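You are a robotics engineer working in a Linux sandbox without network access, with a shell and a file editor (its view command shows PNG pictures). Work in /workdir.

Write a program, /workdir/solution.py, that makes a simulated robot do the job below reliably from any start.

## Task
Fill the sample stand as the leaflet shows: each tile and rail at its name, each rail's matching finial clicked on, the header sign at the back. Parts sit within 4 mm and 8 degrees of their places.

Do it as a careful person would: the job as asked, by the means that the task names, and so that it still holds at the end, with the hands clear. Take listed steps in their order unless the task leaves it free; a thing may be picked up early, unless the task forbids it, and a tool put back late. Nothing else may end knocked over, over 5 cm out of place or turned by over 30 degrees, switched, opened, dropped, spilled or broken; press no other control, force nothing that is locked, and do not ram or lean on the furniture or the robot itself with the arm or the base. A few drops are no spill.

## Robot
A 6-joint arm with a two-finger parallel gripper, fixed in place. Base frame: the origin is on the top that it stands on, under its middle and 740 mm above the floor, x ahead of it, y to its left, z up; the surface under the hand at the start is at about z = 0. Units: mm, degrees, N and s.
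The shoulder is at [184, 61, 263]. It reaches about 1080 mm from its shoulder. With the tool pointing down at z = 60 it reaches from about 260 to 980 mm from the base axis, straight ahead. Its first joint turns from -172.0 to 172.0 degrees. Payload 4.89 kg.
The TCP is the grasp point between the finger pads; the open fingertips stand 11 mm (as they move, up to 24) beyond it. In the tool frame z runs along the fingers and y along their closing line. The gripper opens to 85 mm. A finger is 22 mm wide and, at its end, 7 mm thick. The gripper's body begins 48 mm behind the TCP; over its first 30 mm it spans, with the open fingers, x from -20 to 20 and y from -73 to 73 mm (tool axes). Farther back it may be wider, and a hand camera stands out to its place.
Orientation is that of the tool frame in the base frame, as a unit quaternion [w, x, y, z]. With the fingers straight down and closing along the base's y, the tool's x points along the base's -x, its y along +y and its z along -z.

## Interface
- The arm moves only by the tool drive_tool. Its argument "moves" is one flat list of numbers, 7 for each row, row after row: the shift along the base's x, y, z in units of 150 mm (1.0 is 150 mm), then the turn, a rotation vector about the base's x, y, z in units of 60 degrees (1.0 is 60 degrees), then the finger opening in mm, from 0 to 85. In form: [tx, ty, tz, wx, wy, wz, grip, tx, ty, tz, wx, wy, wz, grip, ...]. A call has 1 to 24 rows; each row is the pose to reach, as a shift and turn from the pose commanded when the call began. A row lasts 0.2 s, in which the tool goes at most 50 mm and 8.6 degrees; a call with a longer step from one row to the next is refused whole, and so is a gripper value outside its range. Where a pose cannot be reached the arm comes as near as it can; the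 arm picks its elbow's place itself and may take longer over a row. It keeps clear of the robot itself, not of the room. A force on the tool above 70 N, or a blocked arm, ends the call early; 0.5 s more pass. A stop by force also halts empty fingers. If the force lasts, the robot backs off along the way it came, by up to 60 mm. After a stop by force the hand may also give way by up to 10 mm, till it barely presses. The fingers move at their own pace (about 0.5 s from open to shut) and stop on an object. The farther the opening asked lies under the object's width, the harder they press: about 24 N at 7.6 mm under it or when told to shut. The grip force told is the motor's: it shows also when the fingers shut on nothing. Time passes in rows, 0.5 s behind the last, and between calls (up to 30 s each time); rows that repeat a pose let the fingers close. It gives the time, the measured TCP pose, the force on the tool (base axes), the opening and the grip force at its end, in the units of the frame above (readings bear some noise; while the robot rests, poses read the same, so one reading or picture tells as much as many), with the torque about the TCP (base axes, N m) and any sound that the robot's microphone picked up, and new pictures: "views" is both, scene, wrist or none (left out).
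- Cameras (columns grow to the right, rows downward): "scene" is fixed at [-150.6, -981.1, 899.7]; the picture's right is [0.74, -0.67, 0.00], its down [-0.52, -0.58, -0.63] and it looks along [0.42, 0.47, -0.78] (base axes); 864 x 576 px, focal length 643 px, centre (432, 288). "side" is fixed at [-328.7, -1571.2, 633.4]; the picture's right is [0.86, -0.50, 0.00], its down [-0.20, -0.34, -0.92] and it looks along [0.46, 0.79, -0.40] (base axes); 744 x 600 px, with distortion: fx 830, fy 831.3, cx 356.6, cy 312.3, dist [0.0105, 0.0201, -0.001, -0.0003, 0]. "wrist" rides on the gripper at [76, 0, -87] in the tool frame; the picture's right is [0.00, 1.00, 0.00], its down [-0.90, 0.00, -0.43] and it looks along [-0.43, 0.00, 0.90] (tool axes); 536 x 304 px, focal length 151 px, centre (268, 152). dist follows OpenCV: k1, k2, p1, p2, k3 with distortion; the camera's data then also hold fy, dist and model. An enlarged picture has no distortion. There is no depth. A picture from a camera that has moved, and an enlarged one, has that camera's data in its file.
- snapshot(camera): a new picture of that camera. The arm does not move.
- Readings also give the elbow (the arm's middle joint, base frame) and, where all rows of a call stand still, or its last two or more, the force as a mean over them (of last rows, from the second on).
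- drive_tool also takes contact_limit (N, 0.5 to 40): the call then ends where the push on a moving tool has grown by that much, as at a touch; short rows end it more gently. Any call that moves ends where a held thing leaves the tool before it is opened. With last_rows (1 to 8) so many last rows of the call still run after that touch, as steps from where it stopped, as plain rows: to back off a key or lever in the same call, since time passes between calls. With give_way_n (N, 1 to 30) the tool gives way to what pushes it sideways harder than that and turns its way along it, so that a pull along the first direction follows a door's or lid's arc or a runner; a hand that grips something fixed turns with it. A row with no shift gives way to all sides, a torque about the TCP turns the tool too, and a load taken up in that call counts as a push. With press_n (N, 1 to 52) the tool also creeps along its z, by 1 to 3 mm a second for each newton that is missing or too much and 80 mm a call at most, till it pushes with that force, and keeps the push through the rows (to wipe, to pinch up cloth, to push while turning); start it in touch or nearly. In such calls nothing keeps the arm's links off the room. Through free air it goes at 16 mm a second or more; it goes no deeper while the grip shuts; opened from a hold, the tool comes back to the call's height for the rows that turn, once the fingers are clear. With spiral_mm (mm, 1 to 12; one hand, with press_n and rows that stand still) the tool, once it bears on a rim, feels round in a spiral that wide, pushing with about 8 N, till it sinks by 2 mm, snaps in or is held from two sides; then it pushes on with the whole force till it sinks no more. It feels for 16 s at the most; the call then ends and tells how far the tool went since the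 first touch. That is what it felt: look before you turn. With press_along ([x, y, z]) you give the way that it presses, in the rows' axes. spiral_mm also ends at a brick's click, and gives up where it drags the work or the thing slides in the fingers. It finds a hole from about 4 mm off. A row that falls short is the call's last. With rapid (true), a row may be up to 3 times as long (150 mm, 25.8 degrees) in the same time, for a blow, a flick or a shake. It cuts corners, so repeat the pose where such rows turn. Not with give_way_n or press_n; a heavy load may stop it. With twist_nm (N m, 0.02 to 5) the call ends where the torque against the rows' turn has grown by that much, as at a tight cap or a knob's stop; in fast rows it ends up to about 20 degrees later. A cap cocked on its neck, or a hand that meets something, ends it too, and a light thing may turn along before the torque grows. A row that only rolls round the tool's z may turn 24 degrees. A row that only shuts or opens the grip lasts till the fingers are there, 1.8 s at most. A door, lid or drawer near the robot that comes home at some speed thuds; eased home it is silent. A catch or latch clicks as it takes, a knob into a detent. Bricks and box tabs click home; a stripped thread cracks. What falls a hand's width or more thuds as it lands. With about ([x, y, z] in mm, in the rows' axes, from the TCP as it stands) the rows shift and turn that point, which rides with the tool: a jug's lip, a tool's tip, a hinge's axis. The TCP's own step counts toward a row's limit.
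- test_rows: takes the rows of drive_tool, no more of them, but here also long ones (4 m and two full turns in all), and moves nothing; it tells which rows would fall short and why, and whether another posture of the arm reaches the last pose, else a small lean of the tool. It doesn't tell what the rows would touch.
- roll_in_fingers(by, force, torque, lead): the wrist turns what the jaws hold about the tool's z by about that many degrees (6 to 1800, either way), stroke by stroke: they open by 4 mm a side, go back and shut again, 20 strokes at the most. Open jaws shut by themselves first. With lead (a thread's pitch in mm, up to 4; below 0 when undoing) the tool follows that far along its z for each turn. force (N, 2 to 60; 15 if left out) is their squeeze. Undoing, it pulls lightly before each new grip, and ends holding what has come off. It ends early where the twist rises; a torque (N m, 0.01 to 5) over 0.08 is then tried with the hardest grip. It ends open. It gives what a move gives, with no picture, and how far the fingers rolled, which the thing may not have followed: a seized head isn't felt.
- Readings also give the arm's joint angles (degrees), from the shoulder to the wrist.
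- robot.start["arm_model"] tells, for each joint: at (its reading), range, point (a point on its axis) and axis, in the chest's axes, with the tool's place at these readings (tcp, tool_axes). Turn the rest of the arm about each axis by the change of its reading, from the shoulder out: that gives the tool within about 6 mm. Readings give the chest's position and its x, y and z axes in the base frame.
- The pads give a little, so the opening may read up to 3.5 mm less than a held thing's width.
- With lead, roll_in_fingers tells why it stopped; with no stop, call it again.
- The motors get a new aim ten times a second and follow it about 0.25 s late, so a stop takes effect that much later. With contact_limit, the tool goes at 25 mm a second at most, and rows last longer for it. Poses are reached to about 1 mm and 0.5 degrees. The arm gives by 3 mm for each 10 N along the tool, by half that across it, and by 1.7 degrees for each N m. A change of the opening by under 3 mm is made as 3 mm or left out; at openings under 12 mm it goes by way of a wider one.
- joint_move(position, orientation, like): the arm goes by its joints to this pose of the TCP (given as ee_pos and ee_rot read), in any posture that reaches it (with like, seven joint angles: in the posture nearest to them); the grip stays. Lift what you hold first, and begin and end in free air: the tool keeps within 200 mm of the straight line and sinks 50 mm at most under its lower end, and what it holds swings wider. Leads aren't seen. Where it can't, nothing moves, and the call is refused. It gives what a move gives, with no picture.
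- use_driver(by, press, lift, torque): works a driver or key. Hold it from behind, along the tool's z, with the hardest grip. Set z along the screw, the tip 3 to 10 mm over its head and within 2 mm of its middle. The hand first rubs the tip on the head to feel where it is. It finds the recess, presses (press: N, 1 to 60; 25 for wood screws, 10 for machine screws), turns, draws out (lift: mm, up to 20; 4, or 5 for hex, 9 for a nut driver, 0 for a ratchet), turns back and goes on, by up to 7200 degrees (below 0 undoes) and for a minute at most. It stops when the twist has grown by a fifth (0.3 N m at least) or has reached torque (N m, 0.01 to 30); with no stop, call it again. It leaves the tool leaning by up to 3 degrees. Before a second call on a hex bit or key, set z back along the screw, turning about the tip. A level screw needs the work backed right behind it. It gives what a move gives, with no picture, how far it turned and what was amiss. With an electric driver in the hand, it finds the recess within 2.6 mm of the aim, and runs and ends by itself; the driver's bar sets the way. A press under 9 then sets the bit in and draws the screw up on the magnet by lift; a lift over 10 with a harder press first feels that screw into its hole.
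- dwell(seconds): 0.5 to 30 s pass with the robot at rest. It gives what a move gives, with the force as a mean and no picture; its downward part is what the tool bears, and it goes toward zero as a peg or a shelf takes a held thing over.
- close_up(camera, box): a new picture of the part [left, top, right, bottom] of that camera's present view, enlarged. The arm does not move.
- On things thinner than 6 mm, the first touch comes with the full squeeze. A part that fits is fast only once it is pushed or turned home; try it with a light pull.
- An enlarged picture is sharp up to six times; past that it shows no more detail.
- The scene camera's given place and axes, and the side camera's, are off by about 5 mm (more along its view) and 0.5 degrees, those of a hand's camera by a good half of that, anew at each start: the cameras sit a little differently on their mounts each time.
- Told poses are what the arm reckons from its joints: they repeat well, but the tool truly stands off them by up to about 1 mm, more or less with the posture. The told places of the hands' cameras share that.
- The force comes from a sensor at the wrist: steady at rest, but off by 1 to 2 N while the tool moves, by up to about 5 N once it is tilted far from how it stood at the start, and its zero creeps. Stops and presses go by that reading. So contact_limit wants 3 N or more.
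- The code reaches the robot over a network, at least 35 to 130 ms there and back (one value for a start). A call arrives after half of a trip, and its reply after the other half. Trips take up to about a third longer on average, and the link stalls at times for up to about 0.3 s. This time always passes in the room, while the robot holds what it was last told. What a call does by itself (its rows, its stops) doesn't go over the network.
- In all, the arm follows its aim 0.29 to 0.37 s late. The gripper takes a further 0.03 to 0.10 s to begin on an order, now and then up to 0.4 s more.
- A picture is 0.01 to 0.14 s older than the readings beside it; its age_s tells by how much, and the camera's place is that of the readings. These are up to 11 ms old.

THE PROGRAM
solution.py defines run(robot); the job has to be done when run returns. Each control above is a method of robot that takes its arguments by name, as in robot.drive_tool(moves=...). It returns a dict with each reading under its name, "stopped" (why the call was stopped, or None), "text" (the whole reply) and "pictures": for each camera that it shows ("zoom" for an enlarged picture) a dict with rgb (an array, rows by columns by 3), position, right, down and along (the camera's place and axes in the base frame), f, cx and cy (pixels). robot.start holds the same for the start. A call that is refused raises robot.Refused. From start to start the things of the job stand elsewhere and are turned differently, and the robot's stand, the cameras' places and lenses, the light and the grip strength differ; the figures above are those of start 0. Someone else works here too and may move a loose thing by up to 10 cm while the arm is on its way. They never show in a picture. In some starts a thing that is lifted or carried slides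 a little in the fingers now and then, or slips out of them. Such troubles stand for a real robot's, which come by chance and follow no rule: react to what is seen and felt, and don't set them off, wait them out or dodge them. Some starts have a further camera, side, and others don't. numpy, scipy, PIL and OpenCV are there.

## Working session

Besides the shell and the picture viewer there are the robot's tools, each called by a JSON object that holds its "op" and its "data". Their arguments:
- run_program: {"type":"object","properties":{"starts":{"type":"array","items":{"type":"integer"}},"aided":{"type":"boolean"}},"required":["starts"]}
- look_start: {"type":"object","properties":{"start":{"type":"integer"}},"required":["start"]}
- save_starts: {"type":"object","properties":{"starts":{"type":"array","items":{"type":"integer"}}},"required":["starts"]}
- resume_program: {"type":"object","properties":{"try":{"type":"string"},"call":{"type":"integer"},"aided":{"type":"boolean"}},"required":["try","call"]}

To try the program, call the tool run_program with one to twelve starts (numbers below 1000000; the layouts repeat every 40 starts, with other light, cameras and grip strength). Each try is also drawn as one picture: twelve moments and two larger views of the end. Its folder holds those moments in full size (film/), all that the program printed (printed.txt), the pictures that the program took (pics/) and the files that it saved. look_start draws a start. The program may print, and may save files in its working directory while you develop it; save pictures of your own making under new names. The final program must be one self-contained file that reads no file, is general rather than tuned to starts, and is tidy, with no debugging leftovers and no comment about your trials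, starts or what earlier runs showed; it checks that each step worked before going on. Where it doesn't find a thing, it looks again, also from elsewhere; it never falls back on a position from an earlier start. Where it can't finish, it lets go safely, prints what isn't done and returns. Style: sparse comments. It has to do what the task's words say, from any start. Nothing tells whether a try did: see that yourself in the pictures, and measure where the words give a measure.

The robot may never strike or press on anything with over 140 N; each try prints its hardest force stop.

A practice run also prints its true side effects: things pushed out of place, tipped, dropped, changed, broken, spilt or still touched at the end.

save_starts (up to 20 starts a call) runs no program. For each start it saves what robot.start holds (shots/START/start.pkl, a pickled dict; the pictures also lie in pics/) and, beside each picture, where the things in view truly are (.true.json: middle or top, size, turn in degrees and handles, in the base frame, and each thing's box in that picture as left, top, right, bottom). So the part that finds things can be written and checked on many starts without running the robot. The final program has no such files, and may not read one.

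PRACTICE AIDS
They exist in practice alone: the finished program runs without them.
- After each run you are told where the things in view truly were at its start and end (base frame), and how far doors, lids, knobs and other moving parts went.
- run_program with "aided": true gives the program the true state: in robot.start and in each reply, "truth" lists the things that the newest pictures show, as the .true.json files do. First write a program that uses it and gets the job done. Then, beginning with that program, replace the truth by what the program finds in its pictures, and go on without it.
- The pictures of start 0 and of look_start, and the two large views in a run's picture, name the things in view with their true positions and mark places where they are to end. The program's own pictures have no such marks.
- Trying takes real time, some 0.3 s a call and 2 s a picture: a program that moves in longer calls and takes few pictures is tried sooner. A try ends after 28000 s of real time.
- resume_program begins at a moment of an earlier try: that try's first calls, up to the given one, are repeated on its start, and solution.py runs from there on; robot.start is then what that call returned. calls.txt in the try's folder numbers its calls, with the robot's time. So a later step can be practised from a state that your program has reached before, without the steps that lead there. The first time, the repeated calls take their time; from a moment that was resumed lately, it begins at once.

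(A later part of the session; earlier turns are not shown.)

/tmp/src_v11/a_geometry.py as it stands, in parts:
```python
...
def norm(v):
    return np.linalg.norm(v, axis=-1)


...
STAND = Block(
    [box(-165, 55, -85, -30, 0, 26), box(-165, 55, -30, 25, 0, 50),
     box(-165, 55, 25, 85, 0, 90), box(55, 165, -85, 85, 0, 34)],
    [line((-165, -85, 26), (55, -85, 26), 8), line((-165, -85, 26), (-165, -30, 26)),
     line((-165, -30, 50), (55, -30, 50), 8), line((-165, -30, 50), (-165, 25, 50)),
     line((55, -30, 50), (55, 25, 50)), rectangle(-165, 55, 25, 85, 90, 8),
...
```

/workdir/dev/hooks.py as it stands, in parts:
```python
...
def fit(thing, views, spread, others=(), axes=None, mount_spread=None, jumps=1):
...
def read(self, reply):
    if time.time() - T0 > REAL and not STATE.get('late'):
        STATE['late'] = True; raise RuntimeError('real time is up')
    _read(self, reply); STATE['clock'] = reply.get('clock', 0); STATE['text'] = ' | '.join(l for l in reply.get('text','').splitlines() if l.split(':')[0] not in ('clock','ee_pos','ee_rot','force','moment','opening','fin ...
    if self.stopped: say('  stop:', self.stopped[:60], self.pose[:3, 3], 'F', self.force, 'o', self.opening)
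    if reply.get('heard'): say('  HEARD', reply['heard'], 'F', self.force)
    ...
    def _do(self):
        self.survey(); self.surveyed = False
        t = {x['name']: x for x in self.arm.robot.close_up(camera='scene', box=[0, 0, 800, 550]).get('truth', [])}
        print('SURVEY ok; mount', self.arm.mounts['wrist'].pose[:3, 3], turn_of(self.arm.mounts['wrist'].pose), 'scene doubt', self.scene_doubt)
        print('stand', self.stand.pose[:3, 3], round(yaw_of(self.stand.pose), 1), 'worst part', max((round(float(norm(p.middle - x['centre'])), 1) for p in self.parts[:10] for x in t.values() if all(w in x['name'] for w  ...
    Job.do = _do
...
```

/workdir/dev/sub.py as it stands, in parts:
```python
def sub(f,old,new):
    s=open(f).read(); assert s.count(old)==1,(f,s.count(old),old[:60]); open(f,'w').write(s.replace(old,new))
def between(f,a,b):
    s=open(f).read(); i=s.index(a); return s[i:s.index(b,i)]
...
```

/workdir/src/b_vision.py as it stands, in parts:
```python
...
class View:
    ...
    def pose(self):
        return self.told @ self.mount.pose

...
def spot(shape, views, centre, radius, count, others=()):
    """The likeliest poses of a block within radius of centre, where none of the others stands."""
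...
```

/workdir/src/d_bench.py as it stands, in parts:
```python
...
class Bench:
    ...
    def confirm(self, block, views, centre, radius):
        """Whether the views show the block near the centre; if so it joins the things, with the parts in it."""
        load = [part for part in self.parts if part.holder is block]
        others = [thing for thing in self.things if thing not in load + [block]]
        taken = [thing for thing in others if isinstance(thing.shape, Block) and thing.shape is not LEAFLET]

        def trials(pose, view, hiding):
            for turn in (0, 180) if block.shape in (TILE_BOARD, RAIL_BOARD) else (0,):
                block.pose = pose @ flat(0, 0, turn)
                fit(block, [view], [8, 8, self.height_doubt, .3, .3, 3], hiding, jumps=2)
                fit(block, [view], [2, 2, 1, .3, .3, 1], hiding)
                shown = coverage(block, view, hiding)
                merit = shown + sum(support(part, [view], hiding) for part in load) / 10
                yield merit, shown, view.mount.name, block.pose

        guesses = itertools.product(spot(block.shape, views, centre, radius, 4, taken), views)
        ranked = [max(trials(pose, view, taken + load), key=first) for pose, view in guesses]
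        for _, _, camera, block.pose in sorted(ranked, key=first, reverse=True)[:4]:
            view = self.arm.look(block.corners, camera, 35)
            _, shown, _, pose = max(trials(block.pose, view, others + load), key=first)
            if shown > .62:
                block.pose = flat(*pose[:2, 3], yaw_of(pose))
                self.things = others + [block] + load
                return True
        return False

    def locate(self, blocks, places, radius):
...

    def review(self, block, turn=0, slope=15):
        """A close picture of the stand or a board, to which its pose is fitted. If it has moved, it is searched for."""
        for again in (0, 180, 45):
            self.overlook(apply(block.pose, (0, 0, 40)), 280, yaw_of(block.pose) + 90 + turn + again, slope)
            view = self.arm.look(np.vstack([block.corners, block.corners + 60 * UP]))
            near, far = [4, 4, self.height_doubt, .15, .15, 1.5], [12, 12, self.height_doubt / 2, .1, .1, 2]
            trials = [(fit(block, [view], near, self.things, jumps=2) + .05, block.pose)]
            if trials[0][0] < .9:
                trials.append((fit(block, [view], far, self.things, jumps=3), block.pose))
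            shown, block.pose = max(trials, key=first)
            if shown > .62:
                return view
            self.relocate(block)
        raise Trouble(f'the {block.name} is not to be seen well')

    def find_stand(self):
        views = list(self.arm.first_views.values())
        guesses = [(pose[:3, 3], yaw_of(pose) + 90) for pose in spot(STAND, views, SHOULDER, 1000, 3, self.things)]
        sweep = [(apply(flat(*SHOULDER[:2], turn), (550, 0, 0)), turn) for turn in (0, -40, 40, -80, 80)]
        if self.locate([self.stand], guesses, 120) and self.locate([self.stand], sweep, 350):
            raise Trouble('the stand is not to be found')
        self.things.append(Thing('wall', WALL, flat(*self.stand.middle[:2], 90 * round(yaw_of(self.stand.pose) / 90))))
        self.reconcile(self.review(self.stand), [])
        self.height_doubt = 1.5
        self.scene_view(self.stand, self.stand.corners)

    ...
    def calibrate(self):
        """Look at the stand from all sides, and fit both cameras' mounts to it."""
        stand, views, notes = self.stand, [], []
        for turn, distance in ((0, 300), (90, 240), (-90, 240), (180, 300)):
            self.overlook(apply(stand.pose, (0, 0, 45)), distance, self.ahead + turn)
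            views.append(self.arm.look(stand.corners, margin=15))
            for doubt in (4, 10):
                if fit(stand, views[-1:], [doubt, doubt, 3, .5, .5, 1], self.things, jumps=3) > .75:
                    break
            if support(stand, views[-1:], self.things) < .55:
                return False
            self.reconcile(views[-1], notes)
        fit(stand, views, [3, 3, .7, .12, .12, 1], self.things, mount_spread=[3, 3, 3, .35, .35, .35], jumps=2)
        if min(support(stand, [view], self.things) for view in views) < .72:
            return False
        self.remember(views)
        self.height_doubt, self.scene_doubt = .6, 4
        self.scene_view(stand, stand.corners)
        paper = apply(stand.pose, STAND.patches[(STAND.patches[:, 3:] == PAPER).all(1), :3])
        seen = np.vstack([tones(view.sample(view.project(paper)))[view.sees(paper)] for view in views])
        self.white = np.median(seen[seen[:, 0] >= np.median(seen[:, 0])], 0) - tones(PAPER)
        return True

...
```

{"op": "run_program", "data": {"starts": [232,113,141,142,143,144,145,146], "aided": true}}

```text
start 232: the program ran to its end; ended at 150 s after 84 calls; force stops 0; side effects: none; picture: runs/039_start232/film.png
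truly, at the start (base frame, mm): sample stand middle [520.0, -313.0, 45.0], turned -179.0 degrees; blue enamel tile middle [774.0, -318.0, 47.0], turned 180.0 degrees; red enamel tile middle [870.0, -378.0, 47.0], turned 180.0 degrees; cream enamel tile middle [774.0, -258.0, 47.0], turned 180.0 degrees; green enamel tile middle [870.0, -258.0, 47.0], turned 180.0 degrees; black enamel tile middle [774.0, -378.0, 47.0], turned 180.0 degrees; yellow enamel tile middle [870.0, -318.0, 47.0], turned 180.0 degrees; header sign middle [822.0, -433.0, 49.0], turned 180.0 degrees; brass rail sample middle [230.0, -370.0, 56.0], turned -180.0 degrees; copper rail sample middle [175.0, -370.0, 56.0], turned -180.0 degrees; nickel rail sample middle [285.0, -370.0, 56.0], turned -180.0 degrees; brass finial middle [148.0, -292.0, 25.0], turned -57.0 degrees; copper finial middle [297.0, -251.0, 25.0], turned 71.0 degrees; nickel finial middle [311.0, -84.0, 16.0], turned 25.0 degrees; rail board middle [230.0, -320.0, 15.0], turned 180.0 degrees
truly, at the end (base frame, mm): sample stand middle [520.0, -313.0, 45.0], turned -179.0 degrees; blue enamel tile middle [774.0, -318.0, 47.0], turned 180.0 degrees; red enamel tile middle [870.0, -378.0, 47.0], turned 180.0 degrees; cream enamel tile middle [774.0, -258.0, 47.0], turned 180.0 degrees; green enamel tile middle [870.0, -258.0, 47.0], turned 180.0 degrees; black enamel tile middle [774.0, -378.0, 47.0], turned 180.0 degrees; yellow enamel tile middle [870.0, -318.0, 47.0], turned 180.0 degrees; header sign middle [822.0, -433.0, 49.0], turned 180.0 degrees; brass rail sample middle [230.0, -370.0, 56.0], turned -180.0 degrees; copper rail sample middle [175.0, -370.0, 56.0], turned -180.0 degrees; nickel rail sample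 middle [285.0, -370.0, 56.0], turned -180.0 degrees; brass finial middle [148.0, -292.0, 25.0], turned -57.0 degrees; copper finial middle [297.0, -251.0, 25.0], turned 71.0 degrees; nickel finial middle [311.0, -84.0, 16.0], turned 25.0 degrees; rail board middle [230.0, -320.0, 15.0], turned 180.0 degrees; stand leaflet middle [273.0, -557.0, 133.0], turned 179.0 degrees
SURVEY ok; mount [-14.34   0.39  -8.17] [-0.19 -0.48  0.14] scene doubt 1
stand [ 519.9  -313.08   -0.01] -179.1 worst part 4.3
Not in place: all parts
[150] END real 176 cpu 47

start 113: the program ran to its end; ended at 116 s after 61 calls; force stops 0; side effects: none; picture: runs/039_start113/film.png
truly, at the start (base frame, mm): sample stand middle [524.0, -310.0, 45.0], turned -178.0 degrees; blue enamel tile middle [777.0, -305.0, 47.0], turned 180.0 degrees; red enamel tile middle [873.0, -365.0, 47.0], turned 180.0 degrees; cream enamel tile middle [777.0, -245.0, 47.0], turned 180.0 degrees; green enamel tile middle [873.0, -245.0, 47.0], turned 180.0 degrees; black enamel tile middle [777.0, -365.0, 47.0], turned 180.0 degrees; yellow enamel tile middle [873.0, -305.0, 47.0], turned 180.0 degrees; header sign middle [825.0, -420.0, 49.0], turned 180.0 degrees; brass rail sample middle [230.0, -370.0, 56.0], turned -180.0 degrees; copper rail sample middle [175.0, -370.0, 56.0], turned -180.0 degrees; nickel rail sample middle [285.0, -370.0, 56.0], turned -180.0 degrees; brass finial middle [69.0, -379.0, 16.0], turned -4.0 degrees; copper finial middle [322.0, -290.0, 25.0], turned 15.0 degrees; nickel finial middle [257.0, -227.0, 25.0], turned 58.0 degrees; stand leaflet middle [230.0, -563.0, 133.0], turned -177.0 degrees; rail board middle [230.0, -320.0, 15.0], turned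 180.0 degrees
truly, at the end (base frame, mm): sample stand middle [524.0, -310.0, 45.0], turned -178.0 degrees; blue enamel tile middle [777.0, -305.0, 47.0], turned 180.0 degrees; red enamel tile middle [873.0, -365.0, 47.0], turned 180.0 degrees; cream enamel tile middle [777.0, -245.0, 47.0], turned 180.0 degrees; green enamel tile middle [873.0, -245.0, 47.0], turned 180.0 degrees; black enamel tile middle [777.0, -365.0, 47.0], turned 180.0 degrees; yellow enamel tile middle [873.0, -305.0, 47.0], turned 180.0 degrees; header sign middle [825.0, -420.0, 49.0], turned 180.0 degrees; brass rail sample middle [230.0, -370.0, 56.0], turned -180.0 degrees; copper rail sample middle [175.0, -370.0, 56.0], turned -180.0 degrees; nickel rail sample middle [285.0, -370.0, 56.0], turned -180.0 degrees; brass finial middle [69.0, -379.0, 16.0], turned -4.0 degrees; copper finial middle [322.0, -290.0, 25.0], turned 15.0 degrees; nickel finial middle [257.0, -227.0, 25.0], turned 58.0 degrees; rail board middle [230.0, -320.0, 15.0], turned 180.0 degrees; stand leaflet middle [230.0, -563.0, 133.0], turned -177.0 degrees
SURVEY ok; mount [ 3.95 -4.74 -4.98] [-0.32 -0.8  -0.34] scene doubt 1
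stand [ 524.61 -309.81    0.03] -178.0 worst part 6.3
Not in place: all parts
[116] END real 150 cpu 39

start 141: the program ran to its end; ended at 127 s after 71 calls; force stops 0; side effects: none; picture: runs/039_start141/film.png
truly, at the start (base frame, mm): sample stand middle [319.0, -473.0, 45.0], turned -93.0 degrees; blue enamel tile middle [305.0, -223.0, 47.0], turned -90.0 degrees; red enamel tile middle [365.0, -127.0, 47.0], turned -90.0 degrees; cream enamel tile middle [245.0, -223.0, 47.0], turned -90.0 degrees; green enamel tile middle [245.0, -127.0, 47.0], turned -90.0 degrees; black enamel tile middle [365.0, -223.0, 47.0], turned -90.0 degrees; yellow enamel tile middle [305.0, -127.0, 47.0], turned -90.0 degrees; header sign middle [420.0, -175.0, 49.0], turned -90.0 degrees; brass rail sample middle [376.0, -767.0, 56.0], turned -92.0 degrees; copper rail sample middle [375.0, -822.0, 56.0], turned -92.0 degrees; nickel rail sample middle [378.0, -712.0, 56.0], turned -92.0 degrees; brass finial middle [280.0, -819.0, 25.0], turned 88.0 degrees; copper finial middle [174.0, -720.0, 16.0], turned -55.0 degrees; nickel finial middle [117.0, -691.0, 16.0], turned -70.0 degrees; tile board middle [320.0, -175.0, 14.0], turned -90.0 degrees
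truly, at the end (base frame, mm): sample stand middle [319.0, -473.0, 45.0], turned -93.0 degrees; blue enamel tile middle [305.0, -223.0, 47.0], turned -90.0 degrees; red enamel tile middle [365.0, -127.0, 47.0], turned -90.0 degrees; cream enamel tile middle [245.0, -223.0, 47.0], turned -90.0 degrees; green enamel tile middle [245.0, -127.0, 47.0], turned -90.0 degrees; black enamel tile middle [365.0, -223.0, 47.0], turned -90.0 degrees; yellow enamel tile middle [305.0, -127.0, 47.0], turned -90.0 degrees; header sign middle [420.0, -175.0, 49.0], turned -90.0 degrees; brass rail sample middle [376.0, -767.0, 56.0], turned -92.0 degrees; copper rail sample middle [375.0, -822.0, 56.0], turned -92.0 degrees; nickel rail sample middle [378.0, -712.0, 56.0], turned -92.0 degrees; brass finial middle [280.0, -819.0, 25.0], turned 88.0 degrees; copper finial middle [174.0, -720.0, 16.0], turned -55.0 degrees; nickel finial middle [117.0, -691.0, 16.0], turned -70.0 degrees; rail board middle [326.0, -766.0, 15.0], turned -92.0 degrees; stand leaflet middle [565.0, -724.0, 133.0], turned -90.0 degrees
SURVEY ok; mount [-7.69 -1.02 -6.56] [-0.12 -0.78 -0.34] scene doubt 1
stand [ 318.84 -472.54    0.02] -93.1 worst part 6.3
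Not in place: all parts
[127] END real 166 cpu 43

start 142: the program ran to its end; ended at 171 s after 115 calls; force stops 0; side effects: none; picture: runs/039_start142/film.png
truly, at the start (base frame, mm): sample stand middle [320.0, -482.0, 45.0], turned -91.0 degrees; blue enamel tile middle [309.0, -227.0, 47.0], turned -89.0 degrees; red enamel tile middle [367.0, -129.0, 47.0], turned -89.0 degrees; cream enamel tile middle [249.0, -228.0, 47.0], turned -89.0 degrees; green enamel tile middle [247.0, -132.0, 47.0], turned -89.0 degrees; black enamel tile middle [369.0, -225.0, 47.0], turned -89.0 degrees; yellow enamel tile middle [307.0, -131.0, 47.0], turned -89.0 degrees; header sign middle [423.0, -177.0, 49.0], turned -89.0 degrees; brass rail sample middle [370.0, -770.0, 56.0], turned -90.0 degrees; copper rail sample middle [370.0, -825.0, 56.0], turned -90.0 degrees; nickel rail sample middle [370.0, -715.0, 56.0], turned -90.0 degrees; brass finial middle [286.0, -939.0, 16.0], turned 152.0 degrees; copper finial middle [131.0, -663.0, 16.0], turned 139.0 degrees; nickel finial middle [275.0, -770.0, 25.0], turned 90.0 degrees; tile board middle [323.0, -178.0, 14.0], turned -89.0 degrees
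truly, at the end (base frame, mm): sample stand middle [320.0, -482.0, 45.0], turned -91.0 degrees; blue enamel tile middle [309.0, -227.0, 47.0], turned -89.0 degrees; red enamel tile middle [367.0, -129.0, 47.0], turned -89.0 degrees; cream enamel tile middle [249.0, -228.0, 47.0], turned -89.0 degrees; green enamel tile middle [247.0, -132.0, 47.0], turned -89.0 degrees; black enamel tile middle [369.0, -225.0, 47.0], turned -89.0 degrees; yellow enamel tile middle [307.0, -131.0, 47.0], turned -89.0 degrees; header sign middle [423.0, -177.0, 49.0], turned -89.0 degrees; brass rail sample middle [370.0, -770.0, 56.0], turned -90.0 degrees; copper rail sample middle [370.0, -825.0, 56.0], turned -90.0 degrees; nickel rail sample middle [370.0, -715.0, 56.0], turned -90.0 degrees; brass finial middle [286.0, -939.0, 16.0], turned 152.0 degrees; copper finial middle [131.0, -663.0, 16.0], turned 139.0 degrees; nickel finial middle [275.0, -770.0, 25.0], turned 90.0 degrees; tile board middle [323.0, -178.0, 14.0], turned -89.0 degrees
Given up: the cameras do not agree on the stand
Not in place: all parts
[171] END real 219 cpu 72

start 143: the program ran to its end; ended at 112 s after 62 calls; force stops 0; side effects: none; picture: runs/039_start143/film.png
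truly, at the start (base frame, mm): sample stand middle [520.0, -300.0, 45.0], turned -180.0 degrees; blue enamel tile middle [777.0, -305.0, 47.0], turned 180.0 degrees; red enamel tile middle [873.0, -365.0, 47.0], turned 180.0 degrees; cream enamel tile middle [777.0, -245.0, 47.0], turned 180.0 degrees; green enamel tile middle [873.0, -245.0, 47.0], turned 180.0 degrees; black enamel tile middle [777.0, -365.0, 47.0], turned 180.0 degrees; yellow enamel tile middle [873.0, -305.0, 47.0], turned 180.0 degrees; header sign middle [825.0, -420.0, 49.0], turned 180.0 degrees; brass rail sample middle [215.0, -378.0, 56.0], turned 176.0 degrees; copper rail sample middle [160.0, -374.0, 56.0], turned 176.0 degrees; nickel rail sample middle [270.0, -381.0, 56.0], turned 176.0 degrees; brass finial middle [166.0, -279.0, 25.0], turned -4.0 degrees; copper finial middle [315.0, -261.0, 25.0], turned -130.0 degrees; nickel finial middle [355.0, -120.0, 16.0], turned 62.0 degrees; stand leaflet middle [272.0, -570.0, 133.0], turned -180.0 degrees; rail board middle [218.0, -328.0, 15.0], turned 176.0 degrees
truly, at the end (base frame, mm): sample stand middle [520.0, -300.0, 45.0], turned -180.0 degrees; blue enamel tile middle [777.0, -305.0, 47.0], turned 180.0 degrees; red enamel tile middle [873.0, -365.0, 47.0], turned 180.0 degrees; cream enamel tile middle [777.0, -245.0, 47.0], turned 180.0 degrees; green enamel tile middle [873.0, -245.0, 47.0], turned 180.0 degrees; black enamel tile middle [777.0, -365.0, 47.0], turned 180.0 degrees; yellow enamel tile middle [873.0, -305.0, 47.0], turned 180.0 degrees; header sign middle [825.0, -420.0, 49.0], turned 180.0 degrees; brass rail sample middle [215.0, -378.0, 56.0], turned 176.0 degrees; copper rail sample middle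 [160.0, -374.0, 56.0], turned 176.0 degrees; nickel rail sample middle [270.0, -381.0, 56.0], turned 176.0 degrees; brass finial middle [166.0, -279.0, 25.0], turned -4.0 degrees; copper finial middle [315.0, -261.0, 25.0], turned -130.0 degrees; nickel finial middle [355.0, -120.0, 16.0], turned 62.0 degrees; rail board middle [218.0, -328.0, 15.0], turned 176.0 degrees; stand leaflet middle [272.0, -570.0, 133.0], turned -180.0 degrees
SURVEY ok; mount [  4.82   1.12 -12.21] [-0.14  0.11  0.05] scene doubt 1
stand [ 519.16 -300.22    0.  ] -179.9 worst part 5.8
Not in place: all parts
[112] END real 168 cpu 41

start 144: the program ran to its end; ended at 144 s after 96 calls; force stops 0; side effects: none; picture: runs/039_start144/film.png
truly, at the start (base frame, mm): sample stand middle [304.0, -479.0, 45.0], turned -89.0 degrees; blue enamel tile middle [323.0, -225.0, 47.0], turned -89.0 degrees; red enamel tile middle [381.0, -128.0, 47.0], turned -89.0 degrees; cream enamel tile middle [263.0, -227.0, 47.0], turned -89.0 degrees; green enamel tile middle [261.0, -131.0, 47.0], turned -89.0 degrees; black enamel tile middle [383.0, -224.0, 47.0], turned -89.0 degrees; yellow enamel tile middle [321.0, -129.0, 47.0], turned -89.0 degrees; header sign middle [437.0, -175.0, 49.0], turned -89.0 degrees; brass rail sample middle [370.0, -770.0, 56.0], turned -90.0 degrees; copper rail sample middle [370.0, -825.0, 56.0], turned -90.0 degrees; nickel rail sample middle [370.0, -715.0, 56.0], turned -90.0 degrees; brass finial middle [275.0, -825.0, 25.0], turned 90.0 degrees; copper finial middle [239.0, -713.0, 25.0], turned -36.0 degrees; nickel finial middle [133.0, -697.0, 16.0], turned 86.0 degrees; tile board middle [337.0, -177.0, 14.0], turned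 -89.0 degrees
truly, at the end (base frame, mm): sample stand middle [304.0, -479.0, 45.0], turned -89.0 degrees; blue enamel tile middle [323.0, -225.0, 47.0], turned -89.0 degrees; red enamel tile middle [381.0, -128.0, 47.0], turned -89.0 degrees; cream enamel tile middle [263.0, -227.0, 47.0], turned -89.0 degrees; green enamel tile middle [261.0, -131.0, 47.0], turned -89.0 degrees; black enamel tile middle [383.0, -224.0, 47.0], turned -89.0 degrees; yellow enamel tile middle [321.0, -129.0, 47.0], turned -89.0 degrees; header sign middle [437.0, -175.0, 49.0], turned -89.0 degrees; brass rail sample middle [370.0, -770.0, 56.0], turned -90.0 degrees; copper rail sample middle [370.0, -825.0, 56.0], turned -90.0 degrees; nickel rail sample middle [370.0, -715.0, 56.0], turned -90.0 degrees; brass finial middle [275.0, -825.0, 25.0], turned 90.0 degrees; copper finial middle [239.0, -713.0, 25.0], turned -36.0 degrees; nickel finial middle [133.0, -697.0, 16.0], turned 86.0 degrees; rail board middle [320.0, -770.0, 15.0], turned -90.0 degrees; stand leaflet middle [549.0, -733.0, 133.0], turned -89.0 degrees
SURVEY ok; mount [-1.5  -9.28 -3.13] [ 0.03  0.35 -0.16] scene doubt 1
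stand [ 304.6  -480.31    0.03] -89.8 worst part 6.2
Not in place: all parts
[144] END real 184 cpu 52

start 145: the program ran to its end; ended at 110 s after 61 calls; force stops 0; side effects: none; picture: runs/039_start145/film.png
truly, at the start (base frame, mm): sample stand middle [528.0, -311.0, 45.0], turned -180.0 degrees; blue enamel tile middle [777.0, -305.0, 47.0], turned 180.0 degrees; red enamel tile middle [873.0, -365.0, 47.0], turned 180.0 degrees; cream enamel tile middle [777.0, -245.0, 47.0], turned 180.0 degrees; green enamel tile middle [873.0, -245.0, 47.0], turned 180.0 degrees; black enamel tile middle [777.0, -365.0, 47.0], turned 180.0 degrees; yellow enamel tile middle [873.0, -305.0, 47.0], turned 180.0 degrees; header sign middle [825.0, -420.0, 49.0], turned 180.0 degrees; brass rail sample middle [230.0, -370.0, 56.0], turned 180.0 degrees; copper rail sample middle [175.0, -370.0, 56.0], turned 180.0 degrees; nickel rail sample middle [285.0, -370.0, 56.0], turned 180.0 degrees; brass finial middle [143.0, -292.0, 25.0], turned 162.0 degrees; copper finial middle [314.0, -146.0, 13.0], turned -175.0 degrees; nickel finial middle [340.0, -101.0, 16.0], turned -157.0 degrees; rail board middle [230.0, -320.0, 15.0], turned 180.0 degrees
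truly, at the end (base frame, mm): sample stand middle [528.0, -311.0, 45.0], turned -180.0 degrees; blue enamel tile middle [777.0, -305.0, 47.0], turned 180.0 degrees; red enamel tile middle [873.0, -365.0, 47.0], turned 180.0 degrees; cream enamel tile middle [777.0, -245.0, 47.0], turned 180.0 degrees; green enamel tile middle [873.0, -245.0, 47.0], turned 180.0 degrees; black enamel tile middle [777.0, -365.0, 47.0], turned 180.0 degrees; yellow enamel tile middle [873.0, -305.0, 47.0], turned 180.0 degrees; header sign middle [825.0, -420.0, 49.0], turned 180.0 degrees; brass rail sample middle [230.0, -370.0, 56.0], turned 180.0 degrees; copper rail sample middle [175.0, -370.0, 56.0], turned 180.0 degrees; nickel rail sample middle [285.0, -370.0, 56.0], turned 180.0 degrees; brass finial middle [143.0, -292.0, 25.0], turned 162.0 degrees; copper finial middle [314.0, -146.0, 13.0], turned -175.0 degrees; nickel finial middle [340.0, -101.0, 16.0], turned -157.0 degrees; rail board middle [230.0, -320.0, 15.0], turned 180.0 degrees; stand leaflet middle [222.0, -569.0, 133.0], turned 178.0 degrees
SURVEY ok; mount [-8.63  3.69  3.32] [-0.23 -0.33  0.36] scene doubt 1
stand [ 528.13 -310.85    0.02] -179.7 worst part 5.9
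Not in place: all parts
[110] END real 160 cpu 39

start 146: the program ran to its end; ended at 113 s after 61 calls; force stops 0; side effects: none; picture: runs/039_start146/film.png
truly, at the start (base frame, mm): sample stand middle [516.0, -323.0, 45.0], turned -175.0 degrees; blue enamel tile middle [777.0, -305.0, 47.0], turned 180.0 degrees; red enamel tile middle [873.0, -365.0, 47.0], turned 180.0 degrees; cream enamel tile middle [777.0, -245.0, 47.0], turned 180.0 degrees; green enamel tile middle [873.0, -245.0, 47.0], turned 180.0 degrees; black enamel tile middle [777.0, -365.0, 47.0], turned 180.0 degrees; yellow enamel tile middle [873.0, -305.0, 47.0], turned 180.0 degrees; header sign middle [825.0, -420.0, 49.0], turned 180.0 degrees; brass rail sample middle [230.0, -370.0, 56.0], turned 180.0 degrees; copper rail sample middle [175.0, -370.0, 56.0], turned 180.0 degrees; nickel rail sample middle [285.0, -370.0, 56.0], turned 180.0 degrees; brass finial middle [63.0, -400.0, 16.0], turned -102.0 degrees; copper finial middle [281.0, -173.0, 13.0], turned -112.0 degrees; nickel finial middle [254.0, -161.0, 16.0], turned 124.0 degrees; tile board middle [825.0, -320.0, 14.0], turned 180.0 degrees
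truly, at the end (base frame, mm): sample stand middle [516.0, -323.0, 45.0], turned -175.0 degrees; blue enamel tile middle [777.0, -305.0, 47.0], turned 180.0 degrees; red enamel tile middle [873.0, -365.0, 47.0], turned 180.0 degrees; cream enamel tile middle [777.0, -245.0, 47.0], turned 180.0 degrees; green enamel tile middle [873.0, -245.0, 47.0], turned 180.0 degrees; black enamel tile middle [777.0, -365.0, 47.0], turned 180.0 degrees; yellow enamel tile middle [873.0, -305.0, 47.0], turned 180.0 degrees; header sign middle [825.0, -420.0, 49.0], turned 180.0 degrees; brass rail sample middle [230.0, -370.0, 56.0], turned 180.0 degrees; copper rail sample middle [175.0, -370.0, 56.0], turned 180.0 degrees; nickel rail sample middle [285.0, -370.0, 56.0], turned 180.0 degrees; brass finial middle [63.0, -400.0, 16.0], turned -102.0 degrees; copper finial middle [281.0, -173.0, 13.0], turned -112.0 degrees; nickel finial middle [254.0, -161.0, 16.0], turned 124.0 degrees; rail board middle [230.0, -320.0, 15.0], turned 180.0 degrees; stand leaflet middle [247.0, -553.0, 133.0], turned 177.0 degrees
SURVEY ok; mount [4.26 1.49 7.01] [ 0.22 -0.29  0.2 ] scene doubt 1
stand [ 515.84 -322.92   -0.08] -175.3 worst part 5.4
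Not in place: all parts
[113] END real 158 cpu 41
```

```bash
cd /workdir; cut -c1-150 runs/039_start142/trace.txt | head -24; echo; cut -c1-150 runs/039_start144/trace.txt | head -24;  echo; cut -c1-150 runs/039_start232/trace.txt | head -22
```

```text
[14] located stand True [ 322.93 -453.91    0.  ] yaw -90.3 up [ 0. -0.] 1.00
[21]  fit review stand v[5] 0.58 d[-6.23 -0.19 -3.26] [-0.06 -0.01 -0.8 ]
[21]  fit review stand v[5] 0.58 d[-16.59  -0.07   0.21] [-0.01 -0.01  0.  ]
[21]  fit scene_view stand v[6] 0.99 d[ 6.31  0.21 27.66] [0.34 0.88 0.79]
[21]  fit scene_view stand v[6] 0.58 d[ -5.85 -17.37  29.52] [ 0.23 -1.22  1.98]
[26] located tile board False [ 400.82 -104.96   -0.25] yaw -104.0 up [0.09 0.03] 1.00
[26] located rail board True [ 323.87 -734.09    0.  ] yaw -90.5 up [ 0. -0.] 1.00
[26] located leaflet True [ 450.24 -714.7     0.  ] yaw -94.8 up [ 0. -0.] 1.00
[51] located tile board False [400.5  -47.18  -1.12] yaw 65.6 up [-0.11 -0.12] 1.00
[61] located tile board False [ 157.24 -800.95   -0.2 ] yaw 112.8 up [0.03 0.01] 1.00
[74] located tile board False [ 131.9  -222.83    0.02] yaw -53.4 up [-0.1   0.08] 1.00
[84] located tile board True [ 328.92 -143.34    0.  ] yaw -89.4 up [ 0. -0.] 1.00
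[99]  fit calibrate stand v[36] 0.57 d[-0.27  0.19  0.2 ] [-0.16 -0.15 -0.03]
[99]  fit calibrate stand v[36] 0.54 d[-16.49   0.02   0.09] [ 0.05 -0.09 -0.02]
[99] calibrated False [ 323.33 -430.93    0.25] yaw -91.2 up [0.12 0.24] 1.00 white [0. 0. 0.]
[103] located stand True [ 322.87 -447.62    0.  ] yaw -91.1 up [ 0. -0.] 1.00
[109]  fit calibrate stand v[40] 0.59 d[-0.1   0.17  0.13] [-0.18  0.02  0.01]
[109]  fit calibrate stand v[40] 0.56 d[-16.28  -0.07   0.07] [-0.08 -0.16 -0.01]
[115]  fit calibrate stand v[41] 0.56 d[ 0.98  1.66 -0.39] [ 0.07 -0.29 -0.03]
[115]  fit calibrate stand v[41] 0.53 d[-22.91  -0.     0.15] [ 0.04 -0.06 -0.  ]
[115] calibrated False [ 325.39 -409.36   -0.36] yaw -91.2 up [-0.11  0.35] 1.00 white [0. 0. 0.]
[121] located stand True [ 322.87 -447.54    0.  ] yaw -91.1 up [ 0. -0.] 1.00
[127]  fit calibrate stand v[45] 0.59 d[ 0.17 -0.02 -0.16] [-0.17 -0.09 -0.03]
[127]  fit calibrate stand v[45] 0.59 d[-16.49   0.04   0.15] [ 0.06 -0.16 -0.01]

[16] located stand False [ 360.78 -584.87   -0.99] yaw 93.4 up [-0.03  0.07] 1.00
[24] located stand False [ 465.32 -437.53   -8.13] yaw 180.0 up [-0.12  0.17] 1.00
[37] located stand False [285.45  -9.41   3.57] yaw 81.9 up [-0.1  -0.39] 1.00
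[46] located stand False [527.07 165.36   2.08] yaw 91.1 up [ 0.07 -0.23] 1.00
[56] located stand True [ 302.19 -485.07    0.  ] yaw -88.6 up [ 0. -0.] 1.00
[63]  fit review stand v[29] 0.99 d[-3.72 12.47  1.4 ] [ 0.09 -0.16 -1.43]
[63]  fit scene_view stand v[30] 0.99 d[  4.18 -12.44 -19.36] [-0.02 -1.18  1.43]
[63]  fit scene_view stand v[30] 0.57 d[  1.08   8.28 -19.84] [-0.3   0.51 -1.76]
[68] located tile board False [199.92  18.19   1.28] yaw -103.6 up [-0.02 -0.15] 1.00
[68] located rail board True [ 331.18 -767.93    0.  ] yaw -90.6 up [ 0. -0.] 1.00
[68] located leaflet True [ 459.8  -739.17    0.  ] yaw -89.7 up [ 0. -0.] 1.00
[91] located tile board True [ 331.51 -176.13    0.  ] yaw -89.4 up [ 0. -0.] 1.00
[105]  fit calibrate stand v[42] 0.98 d[-0.17 -0.05 -0.14] [ 0.15 -0.27 -0.06]
[110]  fit calibrate stand v[43] 0.99 d[-10.03  -6.42   0.21] [ 0.26 -0.07  0.01]
[120]  fit calibrate stand v[44] 0.97 d[-0.49  0.66  0.15] [-0.13 -0.22 -0.03]
[126]  fit calibrate stand v[45] 0.93 d[-0.2  -0.03 -0.1 ] [0.06 0.11 0.02]
[126]  fit calibrate stand v[42, 43, 44, 45] 0.97 d[ 0.08 -0.02  0.03] [ 0.06 -0.1   0.29] mount [-1.5  -9.28 -3.13] [ 0.03  0.35 -0.16]
[126]  fit scene_view stand v[46] 0.98 d[ 0.69  9.98 -0.08] [-0.05  0.1  -0.22]
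[126]  fit scene_view stand v[46] 0.98 d[ 0.35 -1.96 -0.19] [-0.01  0.03 -1.95]
[126] calibrated True [ 304.6  -480.31    0.03] yaw -89.8 up [-0.06  0.1 ] 1.00 white [-0.03  0.12  0.15]
[136]  fit review tile board v[47] 0.96 d[ 2.11  6.67 -0.21] [ 0.05 -0.02  0.31]
[136]  fit take_stock sign v[47] 0.96 d[-0.11  0.32 -0.05] [-0.21 -0.02  0.04]
[136]  fit take_stock tile v[47] 0.57 d[ 0.03  0.13 -0.01] [ 0.09  0.02 -0.07]
[136]  fit take_stock tile v[47] 0.93 d[-0.27  0.11  0.01] [-0.03 -0.14  0.01]

[17] located stand True [ 536.33 -340.25    0.  ] yaw -178.0 up [ 0. -0.] 1.00
[24]  fit review stand v[5] 0.38 d[-1.07 12.57 -8.3 ] [ 0.  -0.  -0.8]
[24]  fit review stand v[5] 0.37 d[ 0.31  0.15 -0.63] [-0.01 -0.   -0.02]
[28] located stand True [ 537.38 -316.06    0.  ] yaw -178.7 up [ 0. -0.] 1.00
[41]  fit review stand v[9] 0.57 d[-4.09 -5.37 -9.47] [ 0.01 -0.04 -0.04]
[41]  fit review stand v[9] 0.57 d[-0.22 -0.07 -0.21] [-0.01 -0.02 -0.  ]
[51] located stand True [ 536.16 -340.37    0.  ] yaw -178.0 up [ 0. -0.] 1.00
[57]  fit review stand v[13] 0.38 d[  1.72 -14.39  -6.8 ] [-0.01  0.   -0.86]
[57]  fit review stand v[13] 0.93 d[  0.21 -24.23  -0.63] [-0.05  0.06  0.09]
[57]  fit scene_view stand v[14] 0.35 d[-4.03 -1.42 10.87] [0.26 0.29 0.75]
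[57]  fit scene_view stand v[14] 0.98 d[-10.86  -0.99   8.67] [0.39 0.17 0.01]
[62] located tile board False [833.82 -88.46  -0.16] yaw -180.0 up [-0.05 -0.  ] 1.00
[62] located rail board True [ 253.49 -319.27    0.  ] yaw -179.6 up [ 0. -0.] 1.00
[62] located leaflet True [ 290.98 -450.28    0.  ] yaw 179.6 up [0. 0.] 1.00
[86] located tile board True [ 805.14 -330.7     0.  ] yaw -179.8 up [ 0. -0.] 1.00
[102]  fit calibrate stand v[27] 0.99 d[-3.65 12.82 -0.39] [-0.23  0.35  0.02]
[107]  fit calibrate stand v[28] 0.30 d[-4.24  4.87 -4.62] [-0.35 -0.6  -0.37]
[107]  fit calibrate stand v[28] 0.63 d[ -0.53 -23.25   4.17] [-0.08  0.3   0.37]
[117]  fit calibrate stand v[29] 0.37 d[ 2.66 -0.55 -2.34] [ 0.62 -0.26 -0.02]
[117]  fit calibrate stand v[29] 0.97 d[-1.6  20.3   2.43] [-0.27  0.36 -0.02]
[131]  fit calibrate stand v[30] 0.97 d[10.56 10.28  0.08] [ 0.22 -0.38  0.04]
[131]  fit calibrate stand v[27, 28, 29, 30] 0.97 d[ 5.03 -0.01 -0.01] [ 0.02 -0.01 -0.33] mount [-14.34   0.39  -8.17] [-0.19 -0.48  0.14]
```

```bash
cd /workdir; cat > /tmp/e6.py <<'E'
exec(open('/workdir/dev/sub.py').read())
sub(D,between(D,"            near, far = [4, 4, self.height_doubt","                return view\n"),"            if self.match(block, view):\n")
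sub(D,"    def review(self, block,",'''    def match(self, block, view):
        """Fit the block's pose to the view, from further off if need be; False if the view does not show it."""
        centre, height = block.pose[:3, 3], self.height_doubt
        trials = [(fit(block, [view], [4, 4, height, .15, .15, 1.5], self.things, jumps=2) + .05, block.pose)]
        if trials[0][0] < .9:
            trials.append((fit(block, [view], [12, 12, height / 2, .1, .1, 2], self.things, jumps=3), block.pose))
        if block is self.stand and max(map(first, trials)) < .8:
            for block.pose in spot(STAND, [view], centre, 48, 2):
                trials.append((fit(block, [view], [6, 6, height, .15, .15, 2], self.things, jumps=3) - .1, block.pose))
        shown, block.pose = max(trials, key=first)
        return shown > .62

    def review(self, block,''')
sub(D,between(D,"            for doubt in (4, 10):","                return False\n            self.reconcile"),"            if not self.match(stand, views[-1]):\n")
sub(D,"self.height_doubt = 1.5\n","self.height_doubt = 2.5\n")
H='/workdir/dev/hooks.py'
sub(H,"norm(p.middle - x['centre'])","norm((p.middle - x['centre'])[:2])")
E
python3 /tmp/e6.py; awk 'length>120{print FILENAME":"FNR": "length}' src/*.py; sed -n '/def match/,/def scene_view/p;/def calibrate/,/return True/p' src/d_bench.py; sed -n '/^def spot/,/^def [a-z]/p' src/b_vision.py | head -24;  dev/build.sh "SKEW = 1; SURVEY_ONLY = True"
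```

```text
    def match(self, block, view):
        """Fit the block's pose to the view, from further off if need be; False if the view does not show it."""
        centre, height = block.pose[:3, 3], self.height_doubt
        trials = [(fit(block, [view], [4, 4, height, .15, .15, 1.5], self.things, jumps=2) + .05, block.pose)]
        if trials[0][0] < .9:
            trials.append((fit(block, [view], [12, 12, height / 2, .1, .1, 2], self.things, jumps=3), block.pose))
        if block is self.stand and max(map(first, trials)) < .8:
            for block.pose in spot(STAND, [view], centre, 48, 2):
                trials.append((fit(block, [view], [6, 6, height, .15, .15, 2], self.things, jumps=3) - .1, block.pose))
        shown, block.pose = max(trials, key=first)
        return shown > .62

    def review(self, block, turn=0, slope=15):
        """A close picture of the stand or a board, to which its pose is fitted. If it has moved, it is searched for."""
        for again in (0, 180, 45):
            self.overlook(apply(block.pose, (0, 0, 40)), 280, yaw_of(block.pose) + 90 + turn + again, slope)
            view = self.arm.look(np.vstack([block.corners, block.corners + 60 * UP]))
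            if self.match(block, view):
                return view
            self.relocate(block)
        raise Trouble(f'the {block.name} is not to be seen well')

    def find_stand(self):
        views = list(self.arm.first_views.values())
        guesses = [(pose[:3, 3], yaw_of(pose) + 90) for pose in spot(STAND, views, SHOULDER, 1000, 3, self.things)]
        sweep = [(apply(flat(*SHOULDER[:2], turn), (550, 0, 0)), turn) for turn in (0, -40, 40, -80, 80)]
        if self.locate([self.stand], guesses, 120) and self.locate([self.stand], sweep, 350):
            raise Trouble('the stand is not to be found')
        self.things.append(Thing('wall', WALL, flat(*self.stand.middle[:2], 90 * round(yaw_of(self.stand.pose) / 90))))
        self.reconcile(self.review(self.stand), [])
        self.height_doubt = 2.5
        self.scene_view(self.stand, self.stand.corners)

    def reconcile(self, view, notes):
        """Note where the view shows the stand, and shift the camera's mount until all notes agree with the table."""
        place = apply(view.told @ inv(view.pose), self.stand.pose[:3, 3])
        notes.append(np.c_[np.eye(3, 2), -view.told[:3, :3], place])
        rows = np.vstack(notes + [.1 * np.eye(3, 6, 2)])
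        x, y, *shift = np.linalg.lstsq(rows[:, :5], rows[:, 5], rcond=None)[0]
        view.mount.pose, self.stand.pose = frame(shift), flat(x, y, yaw_of(self.stand.pose))

    def scene_view(self, block, points):
    def calibrate(self):
        """Look at the stand from all sides, and fit both cameras' mounts to it."""
        stand, views, notes = self.stand, [], []
        for turn, distance in ((0, 300), (90, 240), (-90, 240), (180, 300)):
            self.overlook(apply(stand.pose, (0, 0, 45)), distance, self.ahead + turn)
            views.append(self.arm.look(stand.corners, margin=15))
            if not self.match(stand, views[-1]):
                return False
            self.reconcile(views[-1], notes)
        fit(stand, views, [3, 3, .7, .12, .12, 1], self.things, mount_spread=[3, 3, 3, .35, .35, .35], jumps=2)
        if min(support(stand, [view], self.things) for view in views) < .72:
            return False
        self.remember(views)
        self.height_doubt, self.scene_doubt = .6, 4
        self.scene_view(stand, stand.corners)
        paper = apply(stand.pose, STAND.patches[(STAND.patches[:, 3:] == PAPER).all(1), :3])
        seen = np.vstack([tones(view.sample(view.project(paper)))[view.sees(paper)] for view in views])
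        self.white = np.median(seen[seen[:, 0] >= np.median(seen[:, 0])], 0) - tones(PAPER)
        return True
def spot(shape, views, centre, radius, count, others=()):
    """The likeliest poses of a block within radius of centre, where none of the others stands."""
    def score(places, blur):
        return sum(np.maximum(likeness(shape, places, view, blur), 0) ** 2 for view in views)

    steps = np.arange(-radius, radius + 1, 16)
    spots = grid(centre[0] + steps, centre[1] + steps, [5])
    spots = spots[norm(spots[:, :2] - centre[:2]) <= radius]
    for other in others:
        spots = spots[gap(apply(inv(other.pose), spots), other.shape.solids) > (15 if shape is LEAFLET else 65)]
    places = np.vstack([spots * [1, 1, 0] + [0, 0, yaw] for yaw in range(0, 360, 10)])
    found = []
    for place, _ in peaks(places, score(places, 6), count + 2, (50, 50, 30)):
        near = place + grid(np.arange(-20, 21, 4), np.arange(-20, 21, 4), np.arange(-10, 11, 2))
        scores = score(near, 3)
        found.append((scores.max(), flat(*near[np.argmax(scores)])))
    return [pose for _, pose in sorted(found, key=first, reverse=True)[:count]]


def roundness(view, centres, radius):
2260 solution.py
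```

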